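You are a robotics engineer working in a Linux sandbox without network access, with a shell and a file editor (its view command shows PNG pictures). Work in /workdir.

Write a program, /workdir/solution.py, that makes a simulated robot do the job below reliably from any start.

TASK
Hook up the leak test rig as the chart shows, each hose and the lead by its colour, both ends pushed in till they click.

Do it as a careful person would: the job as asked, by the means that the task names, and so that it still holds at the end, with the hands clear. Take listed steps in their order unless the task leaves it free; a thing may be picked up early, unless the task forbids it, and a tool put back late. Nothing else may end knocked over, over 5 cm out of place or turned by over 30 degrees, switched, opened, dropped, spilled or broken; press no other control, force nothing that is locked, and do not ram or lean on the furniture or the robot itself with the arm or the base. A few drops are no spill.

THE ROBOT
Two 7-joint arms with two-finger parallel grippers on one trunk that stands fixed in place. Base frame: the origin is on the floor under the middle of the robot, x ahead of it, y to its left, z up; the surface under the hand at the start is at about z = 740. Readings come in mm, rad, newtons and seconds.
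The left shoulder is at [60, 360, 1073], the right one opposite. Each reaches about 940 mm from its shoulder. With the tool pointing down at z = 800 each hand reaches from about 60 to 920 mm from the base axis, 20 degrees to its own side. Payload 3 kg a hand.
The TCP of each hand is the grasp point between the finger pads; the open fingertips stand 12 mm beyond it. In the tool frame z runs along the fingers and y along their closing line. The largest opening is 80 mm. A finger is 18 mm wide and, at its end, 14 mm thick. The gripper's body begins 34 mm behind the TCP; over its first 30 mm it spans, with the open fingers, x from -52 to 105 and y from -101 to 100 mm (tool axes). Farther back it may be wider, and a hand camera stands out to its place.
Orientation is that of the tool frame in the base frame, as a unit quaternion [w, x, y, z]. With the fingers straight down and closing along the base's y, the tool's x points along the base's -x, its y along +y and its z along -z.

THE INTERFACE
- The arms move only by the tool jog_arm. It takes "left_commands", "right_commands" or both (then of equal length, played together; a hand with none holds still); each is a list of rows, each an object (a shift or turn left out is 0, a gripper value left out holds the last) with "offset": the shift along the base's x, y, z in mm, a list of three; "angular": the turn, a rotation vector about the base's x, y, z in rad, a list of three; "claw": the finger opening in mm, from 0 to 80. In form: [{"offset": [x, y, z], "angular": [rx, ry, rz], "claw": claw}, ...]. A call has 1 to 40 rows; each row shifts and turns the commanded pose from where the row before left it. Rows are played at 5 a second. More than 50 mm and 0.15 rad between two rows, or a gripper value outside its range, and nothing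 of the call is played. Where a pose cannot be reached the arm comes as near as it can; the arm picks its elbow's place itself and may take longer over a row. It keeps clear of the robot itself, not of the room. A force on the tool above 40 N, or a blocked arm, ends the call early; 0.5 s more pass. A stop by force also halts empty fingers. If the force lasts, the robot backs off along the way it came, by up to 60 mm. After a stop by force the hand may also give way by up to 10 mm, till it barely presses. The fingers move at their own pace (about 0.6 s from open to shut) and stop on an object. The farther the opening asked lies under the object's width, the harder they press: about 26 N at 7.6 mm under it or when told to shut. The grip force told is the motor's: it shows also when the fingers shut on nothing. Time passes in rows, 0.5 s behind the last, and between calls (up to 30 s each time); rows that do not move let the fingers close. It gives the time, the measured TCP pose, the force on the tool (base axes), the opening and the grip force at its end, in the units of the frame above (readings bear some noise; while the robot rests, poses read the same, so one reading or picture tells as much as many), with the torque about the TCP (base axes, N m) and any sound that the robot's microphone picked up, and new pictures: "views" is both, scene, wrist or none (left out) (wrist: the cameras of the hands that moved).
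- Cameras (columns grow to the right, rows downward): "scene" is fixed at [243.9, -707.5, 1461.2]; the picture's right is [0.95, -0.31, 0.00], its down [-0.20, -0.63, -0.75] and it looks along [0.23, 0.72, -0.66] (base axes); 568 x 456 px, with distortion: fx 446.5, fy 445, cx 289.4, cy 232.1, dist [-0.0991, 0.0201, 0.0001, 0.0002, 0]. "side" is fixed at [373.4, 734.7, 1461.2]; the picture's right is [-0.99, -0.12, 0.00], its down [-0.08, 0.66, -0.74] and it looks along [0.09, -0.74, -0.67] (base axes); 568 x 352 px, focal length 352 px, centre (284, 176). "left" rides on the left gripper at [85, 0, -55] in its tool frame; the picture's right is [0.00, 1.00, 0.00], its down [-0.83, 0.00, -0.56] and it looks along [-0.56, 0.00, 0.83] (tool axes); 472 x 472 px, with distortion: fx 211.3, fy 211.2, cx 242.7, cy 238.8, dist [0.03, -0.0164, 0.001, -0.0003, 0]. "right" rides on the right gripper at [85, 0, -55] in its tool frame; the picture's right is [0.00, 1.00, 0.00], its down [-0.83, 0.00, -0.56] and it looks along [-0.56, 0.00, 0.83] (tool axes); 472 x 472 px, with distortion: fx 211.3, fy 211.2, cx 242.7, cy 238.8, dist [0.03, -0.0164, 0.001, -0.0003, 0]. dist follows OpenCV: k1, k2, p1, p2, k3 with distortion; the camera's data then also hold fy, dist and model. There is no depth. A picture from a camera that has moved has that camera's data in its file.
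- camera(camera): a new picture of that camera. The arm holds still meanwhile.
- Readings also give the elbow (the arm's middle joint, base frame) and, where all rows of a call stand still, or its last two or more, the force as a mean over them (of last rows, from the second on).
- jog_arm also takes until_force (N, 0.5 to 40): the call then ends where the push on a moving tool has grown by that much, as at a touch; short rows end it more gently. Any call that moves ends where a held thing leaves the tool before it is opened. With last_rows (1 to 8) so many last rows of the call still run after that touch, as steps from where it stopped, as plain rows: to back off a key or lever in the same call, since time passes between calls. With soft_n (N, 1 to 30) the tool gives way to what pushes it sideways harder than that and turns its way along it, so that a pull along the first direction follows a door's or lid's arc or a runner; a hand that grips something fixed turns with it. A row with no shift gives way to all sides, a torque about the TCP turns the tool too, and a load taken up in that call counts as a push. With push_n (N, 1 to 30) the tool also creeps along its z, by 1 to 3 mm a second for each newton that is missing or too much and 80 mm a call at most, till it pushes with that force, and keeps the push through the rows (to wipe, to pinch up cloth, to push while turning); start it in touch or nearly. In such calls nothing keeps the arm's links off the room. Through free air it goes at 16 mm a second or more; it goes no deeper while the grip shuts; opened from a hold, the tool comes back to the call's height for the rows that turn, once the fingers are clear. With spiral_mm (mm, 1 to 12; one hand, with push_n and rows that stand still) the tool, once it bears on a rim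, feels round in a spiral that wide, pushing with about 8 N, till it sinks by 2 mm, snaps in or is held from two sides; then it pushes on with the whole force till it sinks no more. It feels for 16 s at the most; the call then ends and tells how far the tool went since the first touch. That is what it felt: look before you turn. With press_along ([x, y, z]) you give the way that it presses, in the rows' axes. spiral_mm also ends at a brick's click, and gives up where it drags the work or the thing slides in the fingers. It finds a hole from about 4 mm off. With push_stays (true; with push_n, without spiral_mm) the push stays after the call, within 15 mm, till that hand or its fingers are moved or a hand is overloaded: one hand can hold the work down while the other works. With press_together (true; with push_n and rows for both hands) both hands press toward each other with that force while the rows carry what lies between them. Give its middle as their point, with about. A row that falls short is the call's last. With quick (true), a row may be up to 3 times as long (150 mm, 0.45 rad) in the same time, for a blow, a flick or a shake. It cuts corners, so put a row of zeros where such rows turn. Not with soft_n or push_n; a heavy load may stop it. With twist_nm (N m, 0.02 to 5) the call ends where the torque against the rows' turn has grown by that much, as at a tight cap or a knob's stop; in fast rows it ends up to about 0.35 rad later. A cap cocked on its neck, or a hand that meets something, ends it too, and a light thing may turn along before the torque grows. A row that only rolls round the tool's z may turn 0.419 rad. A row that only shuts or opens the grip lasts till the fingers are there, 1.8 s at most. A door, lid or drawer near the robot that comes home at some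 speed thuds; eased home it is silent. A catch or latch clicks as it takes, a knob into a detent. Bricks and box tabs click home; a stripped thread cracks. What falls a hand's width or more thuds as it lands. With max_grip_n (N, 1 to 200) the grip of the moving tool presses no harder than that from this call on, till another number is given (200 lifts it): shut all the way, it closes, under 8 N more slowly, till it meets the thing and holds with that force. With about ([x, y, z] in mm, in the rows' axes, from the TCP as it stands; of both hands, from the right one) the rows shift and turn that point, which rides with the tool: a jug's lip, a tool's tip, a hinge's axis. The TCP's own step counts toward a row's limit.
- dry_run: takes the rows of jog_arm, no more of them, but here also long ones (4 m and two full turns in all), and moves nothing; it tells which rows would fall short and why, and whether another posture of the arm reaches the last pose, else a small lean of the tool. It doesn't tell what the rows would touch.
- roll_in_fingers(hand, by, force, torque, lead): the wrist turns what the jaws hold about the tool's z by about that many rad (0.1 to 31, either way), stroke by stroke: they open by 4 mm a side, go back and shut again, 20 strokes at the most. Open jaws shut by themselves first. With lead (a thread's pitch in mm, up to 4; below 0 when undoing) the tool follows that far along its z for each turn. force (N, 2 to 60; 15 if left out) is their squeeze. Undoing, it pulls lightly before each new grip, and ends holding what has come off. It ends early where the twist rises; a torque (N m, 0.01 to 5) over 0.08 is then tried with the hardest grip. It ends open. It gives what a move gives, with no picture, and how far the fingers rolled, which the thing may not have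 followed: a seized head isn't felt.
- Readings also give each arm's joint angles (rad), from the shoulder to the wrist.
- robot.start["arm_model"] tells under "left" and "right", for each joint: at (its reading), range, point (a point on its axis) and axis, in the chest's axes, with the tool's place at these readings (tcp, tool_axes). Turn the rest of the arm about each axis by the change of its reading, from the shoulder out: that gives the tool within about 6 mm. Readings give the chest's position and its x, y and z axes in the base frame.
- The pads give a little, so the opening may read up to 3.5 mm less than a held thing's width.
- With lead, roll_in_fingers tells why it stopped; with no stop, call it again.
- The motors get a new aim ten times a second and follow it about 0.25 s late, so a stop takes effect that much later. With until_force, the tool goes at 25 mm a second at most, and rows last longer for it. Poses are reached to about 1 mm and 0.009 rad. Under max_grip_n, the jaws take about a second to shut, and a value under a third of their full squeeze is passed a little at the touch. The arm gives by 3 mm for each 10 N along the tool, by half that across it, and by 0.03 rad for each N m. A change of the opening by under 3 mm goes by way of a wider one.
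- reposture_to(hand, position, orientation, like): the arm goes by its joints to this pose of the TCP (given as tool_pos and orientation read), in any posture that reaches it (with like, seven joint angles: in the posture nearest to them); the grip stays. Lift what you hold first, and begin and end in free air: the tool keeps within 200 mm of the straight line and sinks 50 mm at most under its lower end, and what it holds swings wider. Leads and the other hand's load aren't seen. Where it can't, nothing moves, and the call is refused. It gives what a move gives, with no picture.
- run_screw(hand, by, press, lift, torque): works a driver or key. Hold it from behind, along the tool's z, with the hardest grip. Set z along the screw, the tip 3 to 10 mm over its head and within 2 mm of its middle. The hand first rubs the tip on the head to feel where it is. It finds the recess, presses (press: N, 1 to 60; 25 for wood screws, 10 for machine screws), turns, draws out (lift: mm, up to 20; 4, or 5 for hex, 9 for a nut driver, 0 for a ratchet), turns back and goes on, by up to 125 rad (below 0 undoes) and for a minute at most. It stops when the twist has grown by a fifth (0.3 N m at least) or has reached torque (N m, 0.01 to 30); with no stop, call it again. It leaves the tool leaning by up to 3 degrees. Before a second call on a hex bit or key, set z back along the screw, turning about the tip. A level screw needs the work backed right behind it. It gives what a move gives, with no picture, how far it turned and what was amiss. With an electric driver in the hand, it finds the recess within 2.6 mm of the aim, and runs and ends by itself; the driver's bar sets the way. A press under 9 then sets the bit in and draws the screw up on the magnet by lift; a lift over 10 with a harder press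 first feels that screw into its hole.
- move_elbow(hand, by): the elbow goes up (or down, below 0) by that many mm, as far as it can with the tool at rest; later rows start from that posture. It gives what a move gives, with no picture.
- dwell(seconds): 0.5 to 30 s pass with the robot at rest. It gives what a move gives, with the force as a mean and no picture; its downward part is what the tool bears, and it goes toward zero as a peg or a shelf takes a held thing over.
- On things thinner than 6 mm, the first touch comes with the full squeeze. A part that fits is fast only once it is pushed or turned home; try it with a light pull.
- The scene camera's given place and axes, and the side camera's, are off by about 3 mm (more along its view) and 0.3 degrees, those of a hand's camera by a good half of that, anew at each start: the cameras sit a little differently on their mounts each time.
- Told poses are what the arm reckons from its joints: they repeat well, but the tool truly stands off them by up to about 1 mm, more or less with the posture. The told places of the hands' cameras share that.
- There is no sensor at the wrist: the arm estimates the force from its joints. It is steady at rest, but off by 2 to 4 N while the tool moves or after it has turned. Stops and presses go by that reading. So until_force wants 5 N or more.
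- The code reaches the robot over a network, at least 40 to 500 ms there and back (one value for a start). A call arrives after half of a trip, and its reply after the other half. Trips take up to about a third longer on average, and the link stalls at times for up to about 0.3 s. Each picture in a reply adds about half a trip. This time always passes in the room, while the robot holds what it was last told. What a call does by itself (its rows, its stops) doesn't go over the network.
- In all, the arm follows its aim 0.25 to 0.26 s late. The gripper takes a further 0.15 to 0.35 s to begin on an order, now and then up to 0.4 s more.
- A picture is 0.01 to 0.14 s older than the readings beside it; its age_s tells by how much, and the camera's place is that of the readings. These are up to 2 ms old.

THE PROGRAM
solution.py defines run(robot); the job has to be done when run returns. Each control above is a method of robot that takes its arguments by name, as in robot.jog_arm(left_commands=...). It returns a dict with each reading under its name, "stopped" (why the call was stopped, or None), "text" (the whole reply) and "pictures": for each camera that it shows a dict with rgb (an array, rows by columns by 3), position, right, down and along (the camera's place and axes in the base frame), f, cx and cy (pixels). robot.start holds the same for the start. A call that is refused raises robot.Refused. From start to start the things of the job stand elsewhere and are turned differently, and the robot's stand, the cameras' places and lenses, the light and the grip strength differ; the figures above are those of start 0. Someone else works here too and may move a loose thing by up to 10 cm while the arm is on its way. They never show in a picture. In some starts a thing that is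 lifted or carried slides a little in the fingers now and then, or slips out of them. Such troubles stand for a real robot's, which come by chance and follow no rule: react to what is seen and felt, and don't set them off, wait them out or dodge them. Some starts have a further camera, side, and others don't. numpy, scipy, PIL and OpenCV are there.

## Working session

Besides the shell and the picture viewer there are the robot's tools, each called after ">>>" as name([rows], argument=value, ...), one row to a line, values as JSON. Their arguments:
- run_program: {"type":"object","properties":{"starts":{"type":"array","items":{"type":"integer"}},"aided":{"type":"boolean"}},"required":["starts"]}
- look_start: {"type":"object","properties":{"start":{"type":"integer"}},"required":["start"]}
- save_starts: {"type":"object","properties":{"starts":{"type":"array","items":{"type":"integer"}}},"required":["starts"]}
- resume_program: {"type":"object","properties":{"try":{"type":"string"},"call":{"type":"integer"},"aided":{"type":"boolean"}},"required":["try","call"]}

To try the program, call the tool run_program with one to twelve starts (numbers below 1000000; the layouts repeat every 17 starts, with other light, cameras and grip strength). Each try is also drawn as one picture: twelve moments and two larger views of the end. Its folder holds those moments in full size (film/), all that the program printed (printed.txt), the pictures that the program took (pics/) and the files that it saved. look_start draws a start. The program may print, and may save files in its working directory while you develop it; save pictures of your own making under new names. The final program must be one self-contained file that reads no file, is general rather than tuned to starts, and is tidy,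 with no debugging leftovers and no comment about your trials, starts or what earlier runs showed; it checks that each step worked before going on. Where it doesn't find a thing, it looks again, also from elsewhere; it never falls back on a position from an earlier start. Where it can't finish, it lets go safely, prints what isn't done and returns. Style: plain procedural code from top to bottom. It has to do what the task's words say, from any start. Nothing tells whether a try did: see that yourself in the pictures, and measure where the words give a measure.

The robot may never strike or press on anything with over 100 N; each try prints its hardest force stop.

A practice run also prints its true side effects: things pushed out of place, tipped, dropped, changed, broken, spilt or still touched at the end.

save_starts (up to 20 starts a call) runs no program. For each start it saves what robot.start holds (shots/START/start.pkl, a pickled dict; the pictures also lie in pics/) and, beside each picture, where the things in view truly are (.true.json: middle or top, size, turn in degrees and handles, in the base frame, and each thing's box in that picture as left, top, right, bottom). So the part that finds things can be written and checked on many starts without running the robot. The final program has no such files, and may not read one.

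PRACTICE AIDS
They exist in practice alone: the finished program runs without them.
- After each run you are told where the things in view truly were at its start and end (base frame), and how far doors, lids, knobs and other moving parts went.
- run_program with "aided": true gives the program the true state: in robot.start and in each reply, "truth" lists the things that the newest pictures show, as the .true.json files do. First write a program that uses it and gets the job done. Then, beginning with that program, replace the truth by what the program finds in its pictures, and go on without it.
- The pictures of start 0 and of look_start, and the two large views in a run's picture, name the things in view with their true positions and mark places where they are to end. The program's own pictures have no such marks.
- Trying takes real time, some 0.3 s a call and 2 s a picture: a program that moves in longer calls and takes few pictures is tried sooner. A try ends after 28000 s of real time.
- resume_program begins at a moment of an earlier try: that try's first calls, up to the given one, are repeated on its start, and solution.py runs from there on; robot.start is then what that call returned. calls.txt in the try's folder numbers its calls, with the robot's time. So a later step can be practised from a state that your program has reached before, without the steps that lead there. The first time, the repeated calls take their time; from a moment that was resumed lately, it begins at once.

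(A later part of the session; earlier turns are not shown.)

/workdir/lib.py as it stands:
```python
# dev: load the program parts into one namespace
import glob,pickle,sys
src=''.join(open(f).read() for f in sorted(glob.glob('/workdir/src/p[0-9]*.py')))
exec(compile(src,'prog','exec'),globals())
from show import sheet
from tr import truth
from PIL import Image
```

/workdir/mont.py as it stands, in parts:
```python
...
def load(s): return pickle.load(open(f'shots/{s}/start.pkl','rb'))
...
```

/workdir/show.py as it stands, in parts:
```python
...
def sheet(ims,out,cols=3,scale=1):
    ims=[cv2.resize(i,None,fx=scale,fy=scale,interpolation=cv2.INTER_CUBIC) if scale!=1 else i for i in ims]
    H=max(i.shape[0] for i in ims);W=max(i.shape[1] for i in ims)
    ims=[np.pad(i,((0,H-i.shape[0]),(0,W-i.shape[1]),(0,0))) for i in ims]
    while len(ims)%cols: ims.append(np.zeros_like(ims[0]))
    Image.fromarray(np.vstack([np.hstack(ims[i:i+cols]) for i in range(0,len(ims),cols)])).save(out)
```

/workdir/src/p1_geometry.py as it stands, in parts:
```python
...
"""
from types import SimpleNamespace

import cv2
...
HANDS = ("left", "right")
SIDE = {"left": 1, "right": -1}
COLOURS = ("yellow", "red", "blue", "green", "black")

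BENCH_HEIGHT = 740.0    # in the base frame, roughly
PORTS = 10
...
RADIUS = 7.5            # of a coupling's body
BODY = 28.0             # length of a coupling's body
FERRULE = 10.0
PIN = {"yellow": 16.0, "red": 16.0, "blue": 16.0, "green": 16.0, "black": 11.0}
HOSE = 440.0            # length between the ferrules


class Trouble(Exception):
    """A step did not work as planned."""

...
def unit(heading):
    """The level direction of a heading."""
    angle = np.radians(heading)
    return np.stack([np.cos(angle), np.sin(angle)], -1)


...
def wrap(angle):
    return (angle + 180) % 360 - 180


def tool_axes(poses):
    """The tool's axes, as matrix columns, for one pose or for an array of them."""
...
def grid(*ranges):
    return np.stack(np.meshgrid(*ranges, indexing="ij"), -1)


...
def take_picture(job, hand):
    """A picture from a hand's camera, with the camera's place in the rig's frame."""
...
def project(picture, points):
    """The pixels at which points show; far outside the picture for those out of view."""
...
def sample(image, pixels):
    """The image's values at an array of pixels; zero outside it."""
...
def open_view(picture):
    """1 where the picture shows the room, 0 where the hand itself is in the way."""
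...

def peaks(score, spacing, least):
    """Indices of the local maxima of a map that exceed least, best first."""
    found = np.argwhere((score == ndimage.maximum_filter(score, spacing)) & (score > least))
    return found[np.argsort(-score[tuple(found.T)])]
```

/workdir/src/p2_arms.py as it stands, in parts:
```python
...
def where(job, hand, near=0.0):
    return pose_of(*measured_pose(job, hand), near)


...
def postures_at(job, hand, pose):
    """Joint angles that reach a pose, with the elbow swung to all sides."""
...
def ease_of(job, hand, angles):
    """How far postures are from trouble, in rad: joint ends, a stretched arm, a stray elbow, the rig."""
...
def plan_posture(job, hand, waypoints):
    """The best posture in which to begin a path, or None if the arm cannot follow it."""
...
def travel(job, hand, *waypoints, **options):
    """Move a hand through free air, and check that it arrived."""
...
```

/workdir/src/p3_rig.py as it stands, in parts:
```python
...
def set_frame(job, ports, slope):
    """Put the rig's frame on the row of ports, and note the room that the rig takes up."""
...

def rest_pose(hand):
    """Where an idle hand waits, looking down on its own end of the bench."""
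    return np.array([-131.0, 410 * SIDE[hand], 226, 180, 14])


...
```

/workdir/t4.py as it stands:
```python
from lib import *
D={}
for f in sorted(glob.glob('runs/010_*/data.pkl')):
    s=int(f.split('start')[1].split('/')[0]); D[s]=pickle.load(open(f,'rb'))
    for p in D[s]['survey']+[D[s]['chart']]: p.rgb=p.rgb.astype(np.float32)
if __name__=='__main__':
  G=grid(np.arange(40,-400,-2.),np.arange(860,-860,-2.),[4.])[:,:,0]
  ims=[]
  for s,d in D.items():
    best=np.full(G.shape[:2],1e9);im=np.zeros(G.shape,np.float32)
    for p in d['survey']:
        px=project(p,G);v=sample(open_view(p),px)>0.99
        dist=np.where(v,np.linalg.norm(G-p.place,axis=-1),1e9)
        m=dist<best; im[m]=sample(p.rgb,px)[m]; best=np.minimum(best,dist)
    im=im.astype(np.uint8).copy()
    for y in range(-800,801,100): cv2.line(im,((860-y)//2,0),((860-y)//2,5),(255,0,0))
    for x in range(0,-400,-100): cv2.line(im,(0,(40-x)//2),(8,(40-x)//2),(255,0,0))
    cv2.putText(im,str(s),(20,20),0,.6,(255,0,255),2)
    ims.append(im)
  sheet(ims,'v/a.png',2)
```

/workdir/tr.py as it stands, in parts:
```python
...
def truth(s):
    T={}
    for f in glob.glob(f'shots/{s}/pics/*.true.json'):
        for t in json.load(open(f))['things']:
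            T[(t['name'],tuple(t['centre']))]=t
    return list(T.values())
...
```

View /workdir/v/a.png

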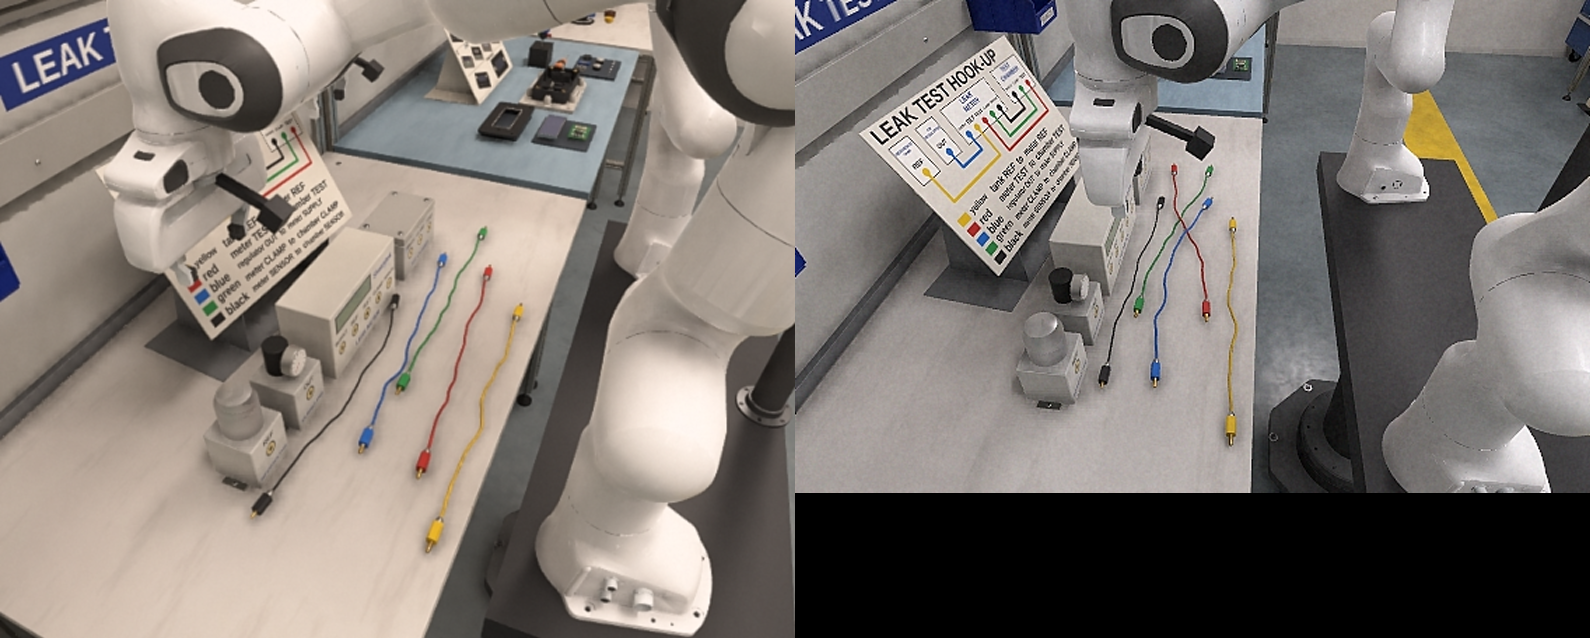

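```bash
cd /workdir && python - <<'EOF'
s=open('src/p1_geometry.py').read()
s=s.replace('''COLOURS = ("yellow", "red", "blue", "green", "black")
''','''COLOURS = ("yellow", "red", "blue", "green", "black")
HUES = np.array([(0.32, 0.16, -0.48), (0.41, -0.19, -0.21), (-0.36, -0.06, 0.42), (-0.19, 0.26, -0.07)])
''')
s=s.replace('''def peaks(''','''def find_tints(picture, window):
    """How much each pixel has of each hose colour, against its surroundings, and last whether it is in view."""
    ratio = (picture.rgb + 1) / (cv2.medianBlur(picture.rgb.astype(np.uint8), window) + 1.0)
    level = ratio.mean(2, keepdims=True)
    chroma = ratio - level
    size, full = np.linalg.norm(chroma, axis=2, keepdims=True) + 1e-6, np.linalg.norm(HUES, axis=1)
    likeness = chroma @ HUES.T / size / full
    coloured = size / full * np.clip((likeness - 0.85) / 0.08, 0, 1)
    black = (0.8 - level) / 0.45 * np.clip((0.3 - size / level) / 0.12, 0, 1)
    tints = np.clip(np.dstack([coloured, black, np.ones_like(level)]), 0, 1)
    picture.tints = (tints * open_view(picture)[..., None]).astype(np.float32)
    return picture


def tints_at(picture, points, channels):
    return sample(np.ascontiguousarray(picture.tints[..., channels]), project(picture, points))


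def peaks(''')
open('src/p1_geometry.py','w').write(s)
s=open('src/p3_rig.py').read()
a=s.index("def rest_pose")
s=s[:a]+'''def wiring_in(picture):
    """The colours of the chart's ten lines from left to right, as most scans across them give them."""
    votes = Counter()
    across = np.arange(480, -480, -1.5)
    for slope in np.arange(-0.3, 0.31, 0.03):
        points = grid([250.0], across, np.arange(60, 360, 2.0))[0].transpose(1, 0, 2)
        points[..., 2] += slope * across
        tints = tints_at(picture, points, slice(len(COLOURS)))
        for scan in np.where(tints.max(-1) > 0.4, tints.argmax(-1), -1):
            runs = [(colour, len(list(run))) for colour, run in groupby(scan)]
            lines = [COLOURS[colour] if length < 12 else None for colour, length in runs if colour >= 0 and length > 1]
            for first in range(len(lines) - PORTS + 1):
                if all(lines[first:first + PORTS].count(colour) == 2 for colour in COLOURS):
                    votes[tuple(lines[first:first + PORTS])] += 1
    (best, most), (_, next_most) = (votes.most_common(2) + [(None, 0)] * 2)[:2]
    return best if most >= 5 and most > 2 * next_most else None


def read_chart(job):
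    """Note each colour's inner and outer port, and the side to which its hose belongs."""
    for x, y, z in ((-20, 0, 340), (20, 90, 330), (20, -90, 330), (-70, 0, 330)):
        travel(job, "left", (x, y, z, 180, -45))
        wiring = wiring_in(find_tints(take_picture(job, "left"), 41))
        if wiring:
            break
    else:
        raise Trouble("the chart could not be read")
    for colour in COLOURS:
        inner, outer = sorted((port for port in range(PORTS) if wiring[port] == colour),
                              key=lambda port: abs(job.ports[port, 1]))
        job.hoses[colour] = SimpleNamespace(colour=colour, ports=(inner, outer), side=np.sign(inner - outer),
                                            ends=[], line=None, pulls=0)


'''.rstrip('\n')+'\n\n\n'
open('src/p3_rig.py','w').write(s)
s=open('src/p1_geometry.py').read()
s=s.replace("from types import SimpleNamespace\n","from collections import Counter\nfrom itertools import groupby\nfrom types import SimpleNamespace\n")
open('src/p1_geometry.py','w').write(s)
EOF
cat > src/p4_hoses.py <<'EOF'
# ---------------------------------------------------------------- finding the hoses

def coupling_score(picture, colour, poses):
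    """How much the picture looks like a coupling of a colour at each pose (x, y, z, heading of the pin)."""
    own, brass = COLOURS.index(colour), COLOURS.index("yellow")
    parts = [(own, 1.0, grid(np.linspace(-12, 12, 7), (-6, -2, 2, 6))),          # body
             (own, -0.5, grid(np.linspace(-12, 12, 4), (-13.5, 13.5))),           # beside it
             (own, -0.3, grid((17.5,), (-8, -6, 6, 8))),                          # before it
             (own, -0.3, grid((-17.5,), (-7, -3, 3, 7))),                         # ferrule
             (brass, 0.3, grid((18, 21, 23), (-1, 1))),                           # pin
             (own, 0.25, grid((-28, -32, -36, -40), (0,))),                       # hose
             (own, -0.25, grid((35, 39, 43), (0,)))]                              # beyond the pin
    offsets = [offsets.reshape(-1, 2) for _, _, offsets in parts]
    weights = np.concatenate([np.tile(np.eye(2)[int(channel != own)] * weight / len(part), (len(part), 1))
                              for (channel, weight, _), part in zip(parts, offsets)])
    tints = tints_at(picture, beside(poses, np.vstack(offsets)), [own, brass])
    return (tints * weights).sum((-1, -2))


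def beside(poses, offsets):
    """The points that lie so far ahead and to the left of each pose (x, y, z, heading, ...)."""
    poses = np.asarray(poses, float)[..., None, :]
    flat = poses[..., :2] + offsets[:, :1] * unit(poses[..., 3]) + offsets[:, 1:] * unit(poses[..., 3] + 90)
    return np.concatenate([flat, np.broadcast_to(poses[..., 2:3], flat[..., :1].shape)], -1)


def fit_coupling(picture, colour, near, reach, swing):
    """The coupling's best pose within reach mm and swing degrees of a pose, and its score."""
    for shifts, turns in ((np.arange(-reach, reach + 0.1, 2), np.arange(-swing, swing + 0.1, 10)),
                          (np.arange(-2, 2.1, 0.5), np.arange(-10, 11, 2))):
        poses = near + grid(shifts, shifts, [0], turns).reshape(-1, 4)
        score = coupling_score(picture, colour, poses)
        near = poses[score.argmax()]
    return np.array([*near[:3], wrap(near[3])]), score.max()


def nearest_view(pictures, points):
    """For each point, the number of the nearest picture that has it in open view."""
    return np.argmin([np.linalg.norm(points - picture.place, axis=-1) + 5000 * (1 - tints_at(picture, points, -1))
                      for picture in pictures], 0)


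def find_bench(job, pictures):
    """The bench's front, left and right edges: the first sharp steps in brightness."""
    def edge(points, way):
        picture = pictures[np.bincount(nearest_view(pictures, points[len(points) // 2])).argmax()]
        level = np.median(sample(picture.rgb.mean(2), project(picture, points)), 1)
        steps = np.flatnonzero(np.abs(np.log((level[6:] + 5) / (level[:-6] + 5))) > 0.22)
        return points[steps[0] + 4 if len(steps) else -1, 0, way]

    front = edge(grid(np.arange(-60, -450, -1.0), np.arange(-150, 150, 5), [0])[:, :, 0], 0)
    left, right = (edge(grid(np.arange(front + 30, -40, 4), side * np.arange(400, 800.0), [0])[:, :, 0]
                        .transpose(1, 0, 2), 1) for side in (1, -1))
    job.bench = SimpleNamespace(front=front, left=left, right=right)


def bench_map(job, pictures):
    """The bench seen from above: each cell's place, and its share of each colour."""
    cells = grid(np.arange(job.bench.front + 3, 160, CELL), np.arange(job.bench.right + 3, job.bench.left - 3, CELL),
                 [4.0])[:, :, 0]
    view = nearest_view(pictures, cells)
    tints = np.zeros((*cells.shape[:2], len(COLOURS)), np.float32)
    for number, picture in enumerate(pictures):
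        tints[view == number] = tints_at(picture, cells[view == number], slice(len(COLOURS)))
    tints[(cells[..., 0] > 6) & (np.abs(cells[..., 1]) < job.ports[0, 1] + 130)] = 0
    return cells, tints


def loose_couplings(pictures, cells, tint, colour, count, plugs):
    """The poses of up to count couplings of a colour that lie on the bench."""
    blobs = cv2.GaussianBlur(cv2.erode(tint, np.ones((4, 4))), (0, 0), 2.5)
    fits = []
    for cell in peaks(blobs, 9, 0.15)[:7]:
        near = np.array([*cells[tuple(cell)][:2], RADIUS + 1, 0])
        if all(np.linalg.norm(near[:2] - plug) > 35 for plug in plugs):
            fits.append(fit_coupling(pictures[nearest_view(pictures, near[None, :3])[0]], colour, near, 6, 175))
    found = []
    for pose, score in sorted(fits, key=lambda fit: -fit[1]):
        if score > SURE and all(np.linalg.norm(pose[:2] - other[:2]) > 17 for other in found):
            found.append(pose)
    return found[:count]


def trace_hose(cells, tint, start, end=None):
    """The way along a colour from one place to another, or else to where the colour ends."""
    number = np.arange(tint.size).reshape(tint.shape)
    cost = 1 + 30 * (1 - np.minimum(cv2.GaussianBlur(tint, (0, 0), 0.8) / 0.55, 1)) ** 2 + 2 * (1 - tint)
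    pairs = [(number[1:], number[:-1], 1), (number[:, 1:], number[:, :-1], 1),
             (number[1:, 1:], number[:-1, :-1], 1.41), (number[1:, :-1], number[:-1, 1:], 1.41)]
    first, second = (np.concatenate([pair[k].ravel() for pair in pairs]) for k in (0, 1))
    length = np.concatenate([np.full(pair[0].size, pair[2] * CELL / 2) for pair in pairs])
    graph = coo_matrix((length * (cost.flat[first] + cost.flat[second]), (first, second)), (tint.size, tint.size))
    places = cells[..., :2].reshape(-1, 2)
    total, before = dijkstra(graph, False, np.linalg.norm(places - start, axis=1).argmin(), True)
    if end is None:
        way = [np.argmax(total * (total < 5 * HOSE) * (tint.ravel() > 0.6))]
    else:
        way = [np.linalg.norm(places - end, axis=1).argmin()]
    while before[way[-1]] >= 0:
        way.append(before[way[-1]])
    return ndimage.gaussian_filter1d(places[way[::-1]], 2.5, axis=0, mode="nearest")


def resample(points):
    """Points one link apart along a line."""
    along = np.concatenate([[0], np.cumsum(np.linalg.norm(np.diff(points, axis=0), axis=1))])
    marks = np.linspace(0, along[-1], max(int(round(along[-1] / LINK)), 2) + 1)
    return np.stack([np.interp(marks, along, points[:, k]) for k in (0, 1)], 1)


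def seen_on_bench(pictures, point):
    """Where on the bench map a point above the bench shows."""
    place = pictures[nearest_view(pictures, point[None])[0]].place
    return (place + (point - place) * (place[2] - 4) / (place[2] - point[2]))[:2]


def find_hose(job, hose, pictures, cells, tint):
    """Note a hose's loose couplings and its line from end to end. Tells whether all of it was seen.

    End 0 is for the inner port and end 1 for the outer one. An end is None if it is plugged in or not seen.
    """
    plugged = [port in job.plugged for port in hose.ports]
    plugs = [job.ports[port] for port in hose.ports if port in job.plugged]
    loose = loose_couplings(pictures, cells, tint, hose.colour, 2 - len(plugs),
                            [seen_on_bench(pictures, plug - (BODY / 2, 0, 0)) for plug in plugs])
    loose.sort(key=lambda pose: hose.side * pose[1])
    tails = [pose[:2] - (BODY / 2 + FERRULE) * unit(pose[3]) for pose in loose]
    tails += [seen_on_bench(pictures, plug - (BODY + FERRULE, 0, 0)) for plug in plugs]
    hose.ends, hose.line = [None, None], None
    if not tails:
        return False
    way = trace_hose(cells, tint, *tails)
    hose.line = resample(np.vstack([*(pose[:2] for pose in loose[:1]), way, *(pose[:2] for pose in loose[1:])]))
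    hose.ends = (loose + [None, None])[:2]
    starts_at_outer_end = plugged[0] == bool(loose) if any(plugged) else hose.side * (way[0, 1] - way[-1, 1]) > 0
    if starts_at_outer_end and len(loose) < 2 and not all(plugged):
        hose.ends, hose.line = hose.ends[::-1], hose.line[::-1]
    return len(tails) == 2


EOF
python - <<'EOF'
s=open('/workdir/src/p1_geometry.py').read()
s=s.replace('''HOSE = 440.0            # length between the ferrules
''','''HOSE = 440.0            # length between the ferrules
CELL = 2.0              # of the bench map
LINK = 10.0             # between the points of a hose's line
SURE = 0.55             # the least score of a coupling in a picture
''')
open('/workdir/src/p1_geometry.py','w').write(s)
EOF
cat > t6.py <<'EOF'
from t4 import *
import time
W=('yellow','blue','blue','yellow','red','green','black','black','green','red')
def mkjob(d):
    job=SimpleNamespace(origin=d['origin'],axes=d['axes'],ports=d['ports'],plugged=set(),hoses={})
    for colour in COLOURS:
        inner, outer = sorted((port for port in range(PORTS) if W[port] == colour),key=lambda port: abs(job.ports[port, 1]))
        job.hoses[colour] = SimpleNamespace(colour=colour, ports=(inner, outer), side=np.sign(inner - outer),ends=[], line=None, pulls=0)
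    return job
RGB=dict(yellow=(230,200,0),red=(255,0,0),blue=(0,80,255),green=(0,180,0),black=(0,0,0))
def draw(job,cells,tints):
    im=np.full(cells.shape,255.)
    for k,c in enumerate(COLOURS): im=im*(1-.6*tints[...,k:k+1])+.6*tints[...,k:k+1]*RGB[c]
    im=im.astype(np.uint8)
    px=lambda p:tuple(int(round(v)) for v in ((p[:2]-cells[0,0,:2])/CELL)[::-1])
    for h in job.hoses.values():
        if h.line is not None:
            for p in h.line: cv2.circle(im,px(p),0,(255,0,255),-1)
        for k,e in enumerate(h.ends):
            if e is not None: cv2.line(im,px(e),px(e[:2]+30*unit(e[3])),(255,0,255) if k else (0,255,255),2)
    return np.ascontiguousarray(im[::-1,::-1])
if __name__=='__main__':
  ims=[];E=[]
  for s,d in D.items():
    t=time.time();w=wiring_in(find_tints(d['chart'],41));t1=time.time()
    job=mkjob(d);P=[find_tints(p,51) for p in d['survey']]
    find_bench(job,P);cells,tints=bench_map(job,P)
    ok=[find_hose(job,h,P,cells,tints[...,k]) for k,h in enumerate(job.hoses.values())]
    err=[];sc=[]
    for T in truth(s%17):
        if T['name'].split()[-1] in('coupling','plug'):
            c=(np.array(T['centre'])-d['origin'])@d['axes'];h=job.hoses[T['name'].split()[0]]
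            err.append(min([np.linalg.norm(e[:2]+3*unit(e[3])-c[:2]) for e in h.ends if e is not None]+[999]))
    sc=[coupling_score(P[nearest_view(P,e[None,:3])[0]],h.colour,e) for h in job.hoses.values() for e in h.ends if e is not None]
    print(s,w==W,round(t1-t,1),round(time.time()-t1,1),list(map(int,vars(job.bench).values())),all(ok),[len(h.line) for h in job.hoses.values()],'err',np.round(np.median(err),1),np.round(max(err),1),'score',np.round(min(sc),2),np.round(np.median(sc),2))
    ims.append(draw(job,cells,tints)[60:])
  sheet(ims,'v/a.png',2,1.3)
EOF
python t6.py
```

```text
Traceback (most recent call last):
  File "/workdir/t6.py", line 35, in <module>
    print(s,w==W,round(t1-t,1),round(time.time()-t1,1),list(map(int,vars(job.bench).values())),all(ok),[len(h.line) for h in job.hoses.values()],'err',np.round(np.median(err),1),np.round(max(err),1),'score',np.round(min(sc),2),np.round(np.median(sc),2))
                                                                                                        ~~~^^^^^^^^
TypeError: object of type 'NoneType' has no len()
```

View /workdir/v/a.png

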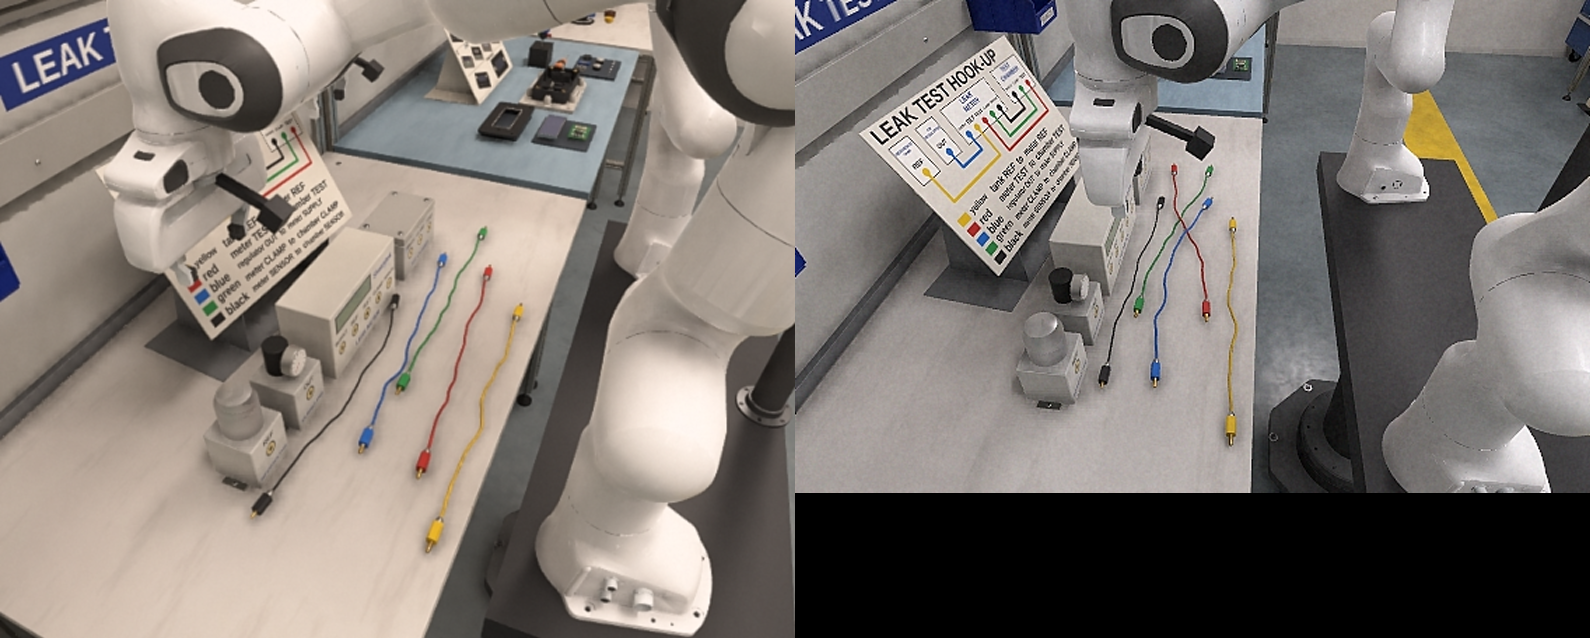

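```bash
cd /workdir && cat > t7.py <<'EOF'
from t6 import *
d=D[27];job=mkjob(d);P=[find_tints(p,51) for p in d['survey']]
find_bench(job,P);print(job.bench);cells,tints=bench_map(job,P);print(cells.shape,tints.max((0,1)))
for k,c in enumerate(COLOURS):
    tint=tints[...,k]
    blobs = cv2.GaussianBlur(cv2.erode(tint, np.ones((4, 4))), (0, 0), 2.5)
    for cell in peaks(blobs,9,.1)[:4]:
        near = np.array([*cells[tuple(cell)][:2], RADIUS + 1, 0])
        f=fit_coupling(P[nearest_view(P, near[None, :3])[0]], c, near, 6, 175)
        print(c,blobs[tuple(cell)].round(2),f[0].round(),f[1].round(2))
EOF
python t7.py
```

```text
namespace(front=np.float64(-148.0), left=np.float64(639.0), right=np.float64(-652.0))
(153, 643, 3) [0.45909867 0.53825855 1.         1.         1.        ]
blue 0.74 [-146.  319.    8.   89.] 1.05
blue 0.21 [-148.  203.    8.   75.] 0.34
blue 0.16 [-148.  258.    8.   95.] 0.31
green 0.67 [ -56. -314.    8.  -93.] 1.14
green 0.61 [-25. 171.   8.  85.] 1.07
black 0.69 [-36. 278.   8.  89.] 1.15
black 0.58 [-134. -194.    8. -109.] 1.13
```

```bash
cd /workdir && python - <<'EOF'
s=open('src/p4_hoses.py').read()
s=s.replace('''        level = np.median(sample(picture.rgb.mean(2), project(picture, points)), 1)
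        steps = np.flatnonzero(np.abs(np.log((level[6:] + 5) / (level[:-6] + 5))) > 0.22)
''','''        level = np.percentile(np.log(sample(picture.rgb, project(picture, points)) + 5), 70, 1)
        level = ndimage.median_filter(level, (31, 1), mode="nearest")
        steps = np.flatnonzero(np.abs(level[6:] - level[:-6]).max(1) > 0.2)
''').replace("the first sharp steps in brightness","the first sharp and lasting steps in colour")
open('src/p4_hoses.py','w').write(s)
EOF
python t6.py
```

```text
27 True 0.8 1.2 [-281, 640, -652] True [50, 50, 50, 50, 50] err 2.2 5.3 score 1.05 1.13
28 True 0.6 0.8 [-285, 642, -654] True [50, 49, 50, 50, 50] err 2.6 3.8 score 0.92 1.24
29 True 0.6 0.9 [-282, 641, -653] True [50, 50, 50, 50, 50] err 2.3 4.3 score 1.06 1.22
30 True 0.5 0.8 [-283, 641, -655] True [50, 50, 50, 50, 50] err 2.5 4.7 score 1.08 1.18
31 True 0.5 0.8 [-282, 638, -652] True [50, 50, 50, 50, 55] err 1.7 4.1 score 0.82 1.19
32 True 0.5 0.8 [-280, 639, -651] True [49, 50, 50, 49, 49] err 2.0 5.7 score 0.92 1.14
33 True 0.5 0.9 [-282, 639, -651] True [49, 49, 50, 49, 50] err 4.1 6.6 score 1.07 1.15
35 True 0.5 0.9 [-285, 644, -654] True [50, 50, 49, 50, 49] err 2.6 5.9 score 0.98 1.21
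37 True 0.5 0.9 [-285, 644, -653] True [50, 49, 50, 50, 49] err 2.6 5.5 score 1.11 1.17
38 True 0.5 0.9 [-283, 640, -651] True [50, 49, 50, 50, 50] err 2.6 3.8 score 0.94 1.13
41 True 0.6 0.8 [-280, 640, -649] True [50, 50, 50, 49, 50] err 2.1 4.5 score 1.05 1.18
42 True 0.5 0.8 [-281, 638, -655] True [50, 50, 50, 50, 50] err 1.6 2.7 score 1.11 1.22
```

View /workdir/v/a.png

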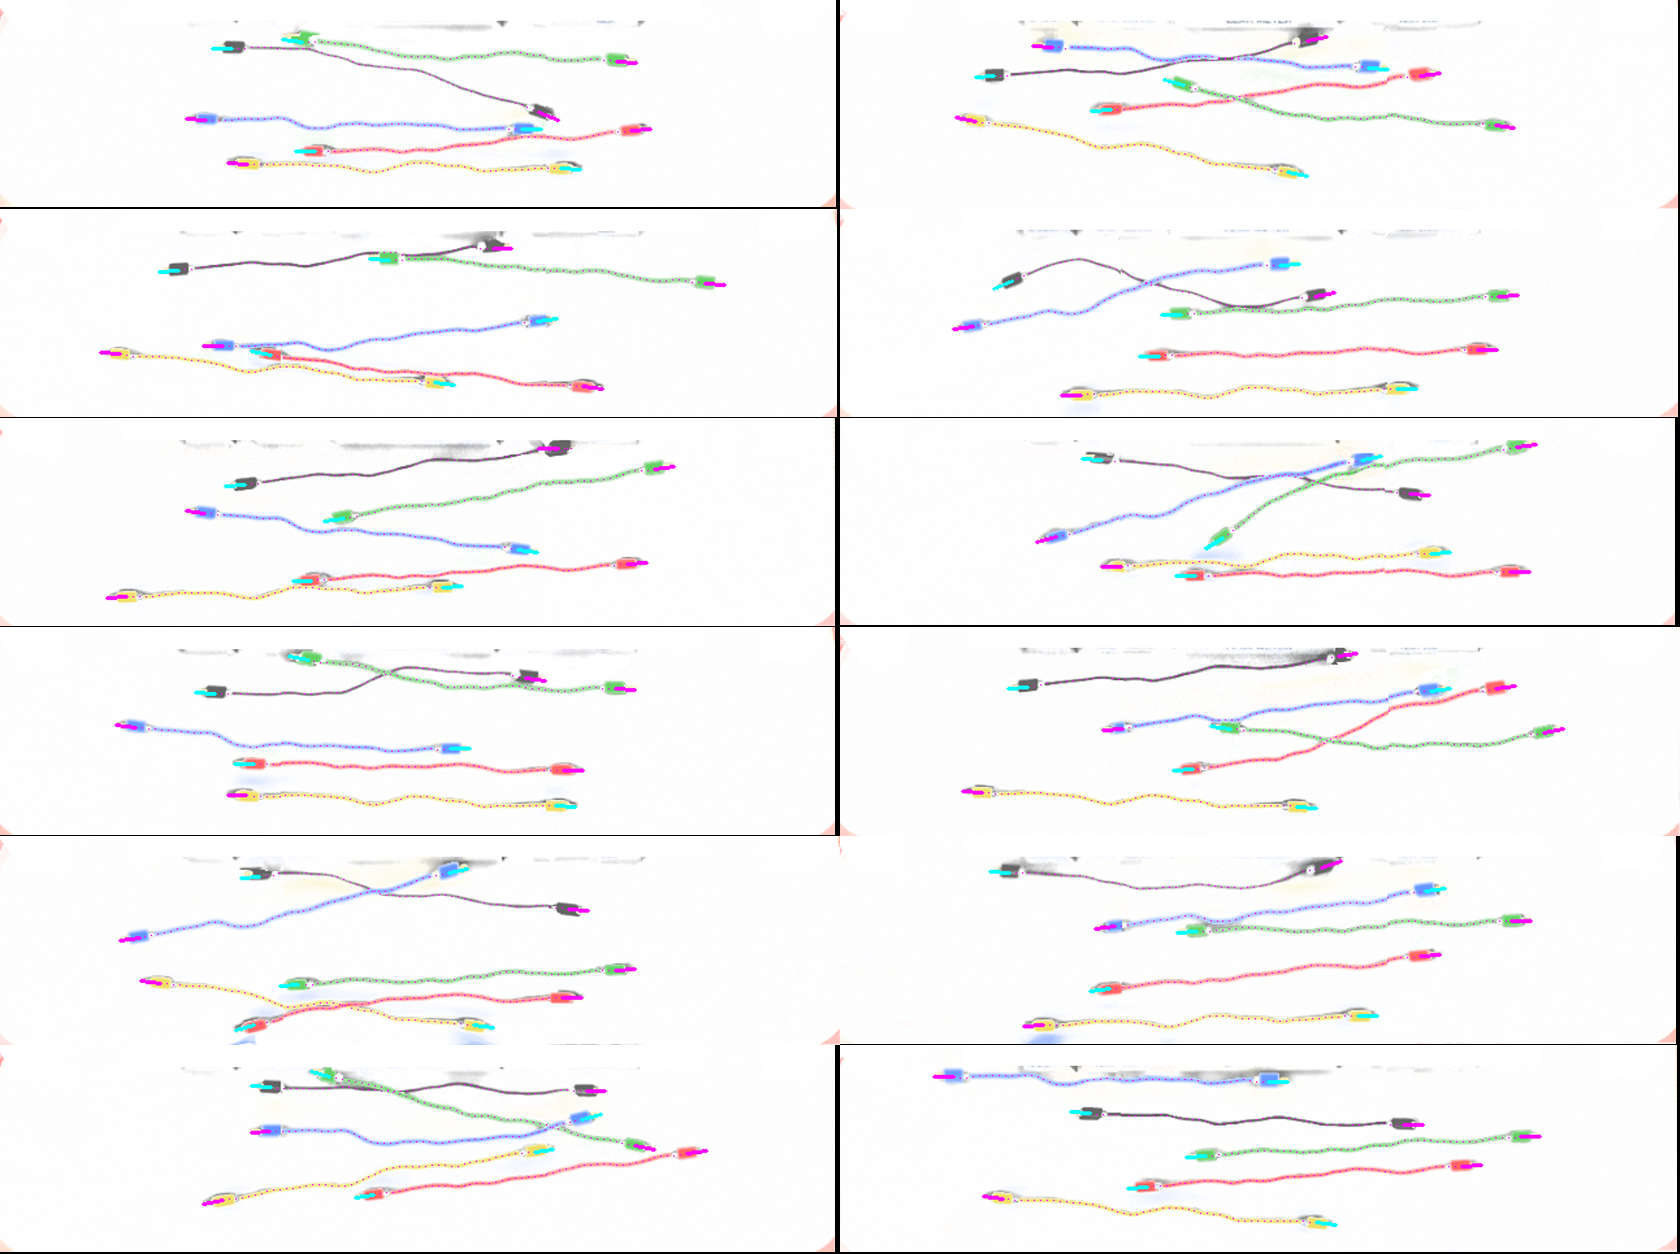

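```bash
cd /workdir
grep -n -B1 -A3 "until_force\|push_n" e7.py | cut -c1-220 | head -50; grep -n -A8 "def " base.py | cut -c1-200 | head -50
```

```text
4:def pose(r, hand):
5-    w,x,y,z = r[hand+'_orientation']
6-    return np.array(r[hand+'_tool_pos'],float), Rot.from_quat([x,y,z,w]).as_matrix()
7-DOWN=np.diag([-1.,1,-1])
8:def ori(yaw,tilt,top=False):
9-    # yaw: heading of the pin; tilt: lean of the fingers toward it
10-    R=Rot.from_euler('z',yaw,degrees=True).as_matrix()@Rot.from_euler('y',-tilt,degrees=True).as_matrix()@DOWN
11-    return R@np.diag([-1.,-1,1]) if top else R
12:def rows_to(p0,R0,p1,R1,step=45,turn=0.13,claw=None,n=None):
13-    d=np.array(p1,float)-p0; w=Rot.from_matrix(R1@R0.T).as_rotvec()
14-    n=n or int(max(1,np.ceil(np.linalg.norm(d)/step),np.ceil(np.linalg.norm(w)/turn)))
15-    row={'offset':(d/n).tolist(),'angular':(w/n).tolist()}
16-    if claw is not None: row['claw']=claw
17-    return [dict(row) for _ in range(n)]
18-class S: r=None
19:def go(robot,hand,p,R=None,claw=None,step=45,turn=0.13,**kw):
20-    p0,R0=pose(S.r,hand)
21-    if R is None: R=R0
22-    S.r=robot.jog_arm(**{hand+'_commands':rows_to(p0,R0,p,R,step,turn,claw)},**kw)
23-    q,Q=pose(S.r,hand)
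24-    print(hand,'t',S.r['t'],'at',q,'err',(q-p).round(1),np.degrees(Rot.from_matrix(Q@R.T).as_rotvec()).round(1),'F',S.r[hand+'_force'],'gap',S.r[hand+'_finger_gap'],S.r[hand+'_finger_force'],'stop'
25-    return S.r
26-LOG=[]
27:def shot(robot,cam,name):
28-    r=robot.camera(camera=cam)
29-    LOG.append((name,cam,r))
30-    pickle.dump(LOG,open('log.pkl','wb'))
31-    return r['pictures'][cam]
32:def att(head,lean):
33-    return Rot.from_euler('ZY',[head,-lean],degrees=True).as_matrix()@np.diag([1.,-1,-1])
34:def both(robot,L,R_,**kw):
35-    a=pose(S.r,'left');b=pose(S.r,'right')
36-    n=max(len(rows_to(*a,*L)),len(rows_to(*b,*R_)))
37-    S.r=robot.jog_arm(left_commands=rows_to(*a,*L,n=n),right_commands=rows_to(*b,*R_,n=n),**kw)
38-    return S.r
```

```bash
cd /workdir && grep -h "until_force\|push_n" e[3-6].py | cut -c1-230 | sort -u | head -14; python - <<'EOF'
import pickle
s=pickle.load(open('/workdir/shots/0/start.pkl','rb'));print(s['arm_model']['left']['range'])
EOF
```

```text
        S.r=robot.jog_arm(left_commands=[{'angular':[0,0.015,0]}]*3,push_n=14,press_along=[1,0,0],about=[26,0,-4]); brief('wig',S.r)
        brief('jam %d'%pitch,mv(robot,p+[28,0,0],R,step=2,until_force=16))
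        r=mv(robot,p+[28,0,0],R,step=2,until_force=16)
    S.r=robot.jog_arm(left_commands=[Z]*10,push_n=16,press_along=[1,0,0],soft_n=3); brief('soft',S.r)
    S.r=robot.jog_arm(left_commands=[Z]*5,push_n=25,spiral_mm=4,press_along=[1,0,0]); brief('spiral',S.r)
    S.r=robot.jog_arm(left_commands=[{'offset':[0,0,0]}]*5,push_n=16,spiral_mm=6,press_along=[1,0,0])
    brief('push',mv(robot,q+[14,0,0],R,step=2,until_force=16))
    r=mv(robot,p+[28,0,0],R,step=2,until_force=6);brief('touch',r)
[[-2.86234, 2.86234], [-1.72788, 1.72788], [-2.86234, 2.86234], [0.10472, 3.03687], [-2.86234, 2.86234], [-0.57596, 3.12414], [-3.64774, 2.07694]]
```

```bash
cd /workdir && python - <<'EOF'
s=open('src/p1_geometry.py').read()
a=s.index("def find_tints"); b=s.index("    level = ratio.mean")
s=s[:a]+'''def find_tints(picture, window):
    """How much each pixel has of each hose colour, against its surroundings, and last whether it is in view."""
    view, rgb = open_view(picture), picture.rgb + 1
    balanced = rgb / np.median((rgb / rgb.mean(2, keepdims=True))[view > 0], 0)
    ratio = balanced / (cv2.medianBlur(np.minimum(balanced.mean(2), 255).astype(np.uint8), window)[..., None] + 1.0)
'''+s[b:]
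s=s.replace("(tints * open_view(picture)[..., None])","(tints * view[..., None])")
open('src/p1_geometry.py','w').write(s)
s=open('src/p4_hoses.py').read()
a=s.index("    tails = [pose[:2] -"); b=s.index("    hose.ends = (loose")
s=s[:a]+'''    tails = [pose[:2] for pose in loose] + [seen_on_bench(pictures, plug - (BODY + FERRULE, 0, 0)) for plug in plugs]
    hose.ends, hose.line = [None, None], None
    if not tails:
        return False
    way = hose.line = resample(trace_hose(cells, tint, *tails))
    for pose, stub in zip(loose, (way[:5], way[:-6:-1])):
        if unit(pose[3]) @ (stub[-1] - stub[0]) > 0:
            pose[3] = wrap(pose[3] + 180)
'''+s[b:]
s=s.replace('''    return ndimage.gaussian_filter1d(places[way[::-1]], 2.5, axis=0, mode="nearest")''','''    smooth = ndimage.gaussian_filter1d(places[way[::-1]], 2.5, axis=0, mode="nearest")
    return np.vstack([start, smooth, places[way[0]]])''')
open('src/p4_hoses.py','w').write(s)
EOF
python t6.py | cut -c1-130
cat > t8.py <<'EOF'
from t6 import *
st=pickle.load(open('shots/0/start.pkl','rb'))
print(st['arm_model']['right']['range'][6])
def full(d,origin=None):
    job=mkjob(d); job.robot=SimpleNamespace(start=st); job.reading=st
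    job.aim={};job.origin=np.array(origin if origin is not None else d['origin'],float);job.axes=np.eye(3) if origin is not None else d['axes']
    o,a=job.origin,job.axes
    set_frame(job,d['ports'],0.0); job.origin,job.axes=o,a
    return job
if __name__=='__main__':
  for origin in ((509,87,740),(709,-113,740)):
    job=full(D[27],origin)
    for head,lean in ((90,35),(90,0),(-90,0),(-90,35),(180,-25),(0,40)):
        o=f'{origin[0]} h{head} l{lean}: '
        t=time.time()
        for X in (-250,-150,-40):
            for Y in range(550,-351,-100):
                ok=plan_posture(job,'left',[(-120,Y,240,head,lean),(X,Y,110,head,lean),(X,Y,14,head,lean)]) is not None
                w=job.origin+[X,Y,14]-210*tool_axes([0,0,0,head,lean])[:,2]-[60,360,1073]
                o+='%3d%s'%(np.linalg.norm(w)/10,'+' if ok else '.')
            o+=' |'
        print(o,round((time.time()-t)/30,2))
EOF
python t8.py
```

```text
27 True 0.6 0.7 [-281, 640, -652] True [50, 50, 50, 51, 50] err 2.2 5.3 score 1.04 1.13
28 True 0.6 1.0 [-285, 642, -654] True [50, 49, 50, 50, 50] err 2.6 3.8 score 0.92 1.24
29 True 0.5 0.7 [-282, 641, -653] True [50, 49, 50, 50, 51] err 2.3 4.3 score 1.08 1.24
30 True 0.5 0.7 [-283, 641, -655] True [50, 50, 50, 50, 50] err 2.5 4.7 score 1.08 1.17
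31 True 0.5 0.7 [-282, 638, -652] True [50, 50, 50, 50, 50] err 1.9 6.2 score 0.83 1.19
32 True 0.5 0.7 [-280, 639, -651] True [49, 50, 50, 49, 49] err 2.0 5.7 score 0.91 1.15
33 True 0.5 0.8 [-282, 639, -651] True [49, 49, 50, 49, 50] err 4.1 7.1 score 1.08 1.16
35 True 0.6 0.9 [-285, 644, -654] True [50, 50, 49, 50, 50] err 2.4 5.9 score 0.98 1.21
37 True 0.5 0.8 [-285, 644, -653] True [50, 49, 50, 50, 50] err 2.5 5.9 score 1.11 1.17
38 True 0.5 0.8 [-283, 640, -651] True [50, 49, 50, 50, 51] err 2.3 3.8 score 0.94 1.12
41 True 0.5 0.8 [-280, 640, -649] True [50, 50, 50, 49, 50] err 2.1 5.0 score 1.04 1.18
42 True 0.5 0.9 [-281, 638, -655] True [50, 50, 50, 50, 50] err 1.4 2.7 score 1.12 1.22
[-3.64774, 2.07694]
509 h90 l35:  29+ 25. 25. 28. 34+ 42+ 50+ 59+ 68+ 78. | 36+ 33+ 33+ 36+ 41+ 47+ 55+ 63+ 72+ 81. | 46+ 43+ 43+ 45+ 49+ 55+ 62+ 69+ 77. 86. | 0.03
509 h90 l0:  35+ 28. 23. 22. 25. 31+ 39+ 48+ 57+ 66+ | 42+ 36+ 32+ 31+ 34+ 38+ 45+ 52+ 61+ 69+ | 50+ 45+ 43+ 42+ 44+ 47+ 53+ 59+ 67+ 75+ | 0.03
509 h-90 l0:  35+ 28. 23. 22. 25. 31+ 39+ 48+ 57+ 66+ | 42+ 36+ 32+ 31+ 34+ 38+ 45+ 52+ 61+ 69+ | 50+ 45+ 43+ 42+ 44+ 47+ 53+ 59+ 67+ 75+ | 0.03
509 h-90 l35:  46+ 38+ 31. 26. 24. 26. 31+ 39+ 47+ 56+ | 51+ 44+ 38+ 34+ 33+ 34+ 38+ 45+ 52+ 60+ | 58+ 52+ 47+ 44+ 43+ 44+ 47+ 52+ 59+ 66+ | 0.04
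509 h180 l-25:  32+ 24. 18. 17. 20. 28. 36+ 45+ 54+ 64. | 37+ 30+ 25. 24. 27. 33+ 40+ 48+ 57+ 66+ | 44+ 38+ 35. 34. 36+ 41+ 47+ 54+ 62+ 71+ | 0.03
509 h0 l40:  32+ 24. 18. 17. 21. 28. 36+ 45+ 55+ 64+ | 35+ 28. 24. 22. 25. 31+ 39+ 48+ 57+ 66+ | 42+ 36. 32. 31. 33. 38+ 45+ 52+ 61+ 69+ | 0.03
709 h90 l35:  42+ 44+ 48+ 54+ 61+ 69+ 77. 85. 94.103. | 52+ 53+ 57+ 62+ 68+ 75+ 82. 90. 99.107. | 62+ 64+ 67+ 71+ 76. 82. 89. 97.105.113. | 0.04
709 h90 l0:  42+ 41+ 43+ 46+ 52+ 59+ 66+ 74. 83. 92. | 51+ 51+ 52+ 55+ 60+ 66+ 73+ 80. 88. 96. | 62+ 61+ 63+ 65+ 69+ 74+ 81. 87. 95.102. | 0.03
709 h-90 l0:  42+ 41+ 43+ 46+ 52+ 59+ 66+ 74. 83. 92. | 51+ 51+ 52+ 55+ 60+ 66+ 73. 80. 88. 96. | 62+ 61+ 63+ 65+ 69+ 74+ 81. 87. 95.102. | 0.03
709 h-90 l35:  46+ 43+ 42+ 43+ 47+ 52+ 58+ 65+ 73. 82. | 55+ 52+ 52+ 53+ 55+ 60+ 65+ 72+ 79. 87. | 65+ 63+ 62+ 63+ 65+ 69+ 74. 80. 86. 94. | 0.03
709 h180 l-25:  34+ 33+ 35+ 40+ 46+ 54+ 62+ 70+ 79. 88. | 43+ 43+ 44+ 48+ 53+ 60+ 67+ 75. 84. 92. | 54+ 53+ 54+ 58+ 62+ 68+ 74. 82. 89. 98. | 0.03
709 h0 l40:  31. 30+ 33+ 38+ 44+ 52+ 60+ 69+ 78. 87. | 40. 39+ 41+ 45+ 51+ 58+ 65+ 73. 82. 91. | 50. 50+ 51+ 54+ 59+ 65+ 72. 79. 87. 96. | 0.03
```

```bash
cd /workdir && cat > t9.py <<'EOF'
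from t8 import *
for origin in ((509,87,740),(509,-113,740),(709,87,740),(709,-113,740)):
    job=full(D[27],origin)
    for name,head,Ys,port,lean in (('blk',90,(-150,-80,0,80),6,35),('red',90,(-80,0,80,160),4,35),('blu',-90,(150,80,0,-80),2,35),('yel',-90,(120,40,-40,-120),3,35),('tank',90,(380,440,500,560),0,43),('reg',90,(380,440,500,560),1,35),('ch',-90,(-380,-440,-500,-560),9,35),('ch',-90,(-380,-440,-500,-560),7,35)):
        o=f'{origin[:2]} {name}: '
        yp=job.ports[port,1]
        for X in (-250,-210,-170,-120):
            for Y in Ys:
                path=[(-120,Y,240,head,lean),(X,Y,110,head,lean),(X,Y,14,head,lean),(X,Y,95,head,lean),(-130,yp,95,0,lean),(-95,yp,59,0,lean),(-15,yp,59,0,lean),(-60,yp,110,0,lean),(-120,yp,240,0,lean)]
                ok=[plan_posture(job,h,path) is not None for h in HANDS]
                o+='.RLB'[2*ok[0]+ok[1]]
            o+=' '
        print(o,end='  ' if name not in('yel',) and port!=7 else '\n')
EOF
python t9.py | sed 's/(5[0-9, -]*) \(red\|blu\|yel\|reg\|ch\)/\1/g; s/(7[0-9, -]*) \(red\|blu\|yel\|reg\|ch\)/\1/g'
```

```text
[-3.64774, 2.07694]
(509, 87) blk: LLLB LLLB LLLB LLLB   red: LLBB LLBB LLBB LLBL   blu: .RRR .RRB .RRB .RRB   yel: RRRB RRRB .RRB .RRB 
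(509, 87) tank: .... .... .... ....   reg: .... ...L .LLL LLLL   ch: LL.. L... BR.. RRRR   ch: LL.. BL.. BRR. RRRR 
(509, -113) blk: .LLL .LLL .LLL ..LL   red: LLLB LLLB LLLB .LLB   blu: RBRB RBRB RBRR BRRR   yel: RRBB RRBB RRBB RRRB 
(509, -113) tank: L... L... LLL. LLLL   reg: BR.. BB.. BLL. LLLL   ch: .... ...R ..RR .RRR   ch: .... .... .... .... 
(709, 87) blk: LLLL LLLL LLLL .LLL   red: LLLL LLLL LLLL LLLL   blu: LLLL LLLL LLLL LLLL   yel: LLBB LLBB LLBB LLBB 
(709, 87) tank: LLLL LLLL LLLL LLLL   reg: LLLL LLLL LLLL LLLL   ch: RRRR RRRR RRRR RRRR   ch: RRRR RRRR RRRR RRRR 
(709, -113) blk: RRRR RRRR RRRR RRRR   red: RRBB RRBB RRBB RRBB   blu: RRRR RRRR RRRR RRRR   yel: RRRR RRRR RRRR RRRR 
(709, -113) tank: LLLL LLLL LLLL LLLL   reg: LLLL LLLL LLLL LLLL   ch: RRRR RRRR RRRR RRRR   ch: RRRR RRRR RRRR RRRR 
```

```bash
cd /workdir && cat > t9.py <<'EOF'
from t8 import *
for origin in ((509,87,740),(509,37,740),(509,-63,740),(509,-113,740),(559,87,740)):
    job=full(D[27],origin)
    o=f'{origin[:2]}'
    for name,head,Ys,port,lean in (('tank',90,(380,440,500,560),0,43),('reg',90,(380,440,500,560),1,35),('ch9',-90,(-380,-440,-500,-560),9,35),('ch7',-90,(-380,-440,-500,-560),7,35)):
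        o+=f' {name}: '
        yp=job.ports[port,1]
        for X in (-210,-170,-120,-70):
            for Y in Ys:
                path=[(-100,Y,240,head,lean),(X,Y,110,head,lean),(X,Y,14,head,lean),(X,Y,95,head,lean),(-68,yp,95,0,lean),(-68,yp,59,0,lean),(-15,yp,59,0,lean),(-35,yp,110,0,lean),(-60,yp,230,0,15)]
                ok=[plan_posture(job,h,path) is not None for h in HANDS]
                o+='.RLB'[2*ok[0]+ok[1]]
            o+=' '
    print(o)
job=full(D[27],(509,87,740))
for X in (-95,-68,-15):
  A=postures_at(job,'left',np.array([X,313,59,0,43.]));e=ease_of(job,'left',A);print(X,A[e.argmax()].round(2),e.max().round(2))
EOF
python t9.py
```

```text
[-3.64774, 2.07694]
(509, 87) tank: .... .... .... ....  reg: .... ..LL LLLL LLLL  ch9: B... BRRR RRRR RRRR  ch7: BL.. BRRR BRRR RRRR 
(509, 37) tank: .... .... ...L ...L  reg: .... LL.L LLLL LLLL  ch9: .... RRR. RRRR RRRR  ch7: .... RRR. RRRR RRRR 
(509, -63) tank: L... LLL. LLLL LLLL  reg: B... BLLL LLLL LLLL  ch9: .... ...R RRRR RRRR  ch7: .... ...R RRRR RRRR 
(509, -113) tank: LL.. LLLL LLLL LLLL  reg: BB.. BLLL BLLL LLLL  ch9: ...R .RRR RRRR RRRR  ch7: ...R ..RR RRRR RRRR 
(559, 87) tank: ..LL LLLL L.LL L.L.  reg: LLLL LLLL LLLL LLLL  ch9: BRRR RRRR RRRR RRRR  ch7: BRRR RRRR RRRR RRRR 
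-95 [ 1.59  0.88 -1.18  2.89  2.79  0.83  1.17] 0.07
-68 [ 1.46  0.79 -1.17  2.8   2.76  0.77  1.06] 0.11
-15 [ 1.36  0.86 -1.13  2.65  2.68  0.74  1.15] 0.16
```

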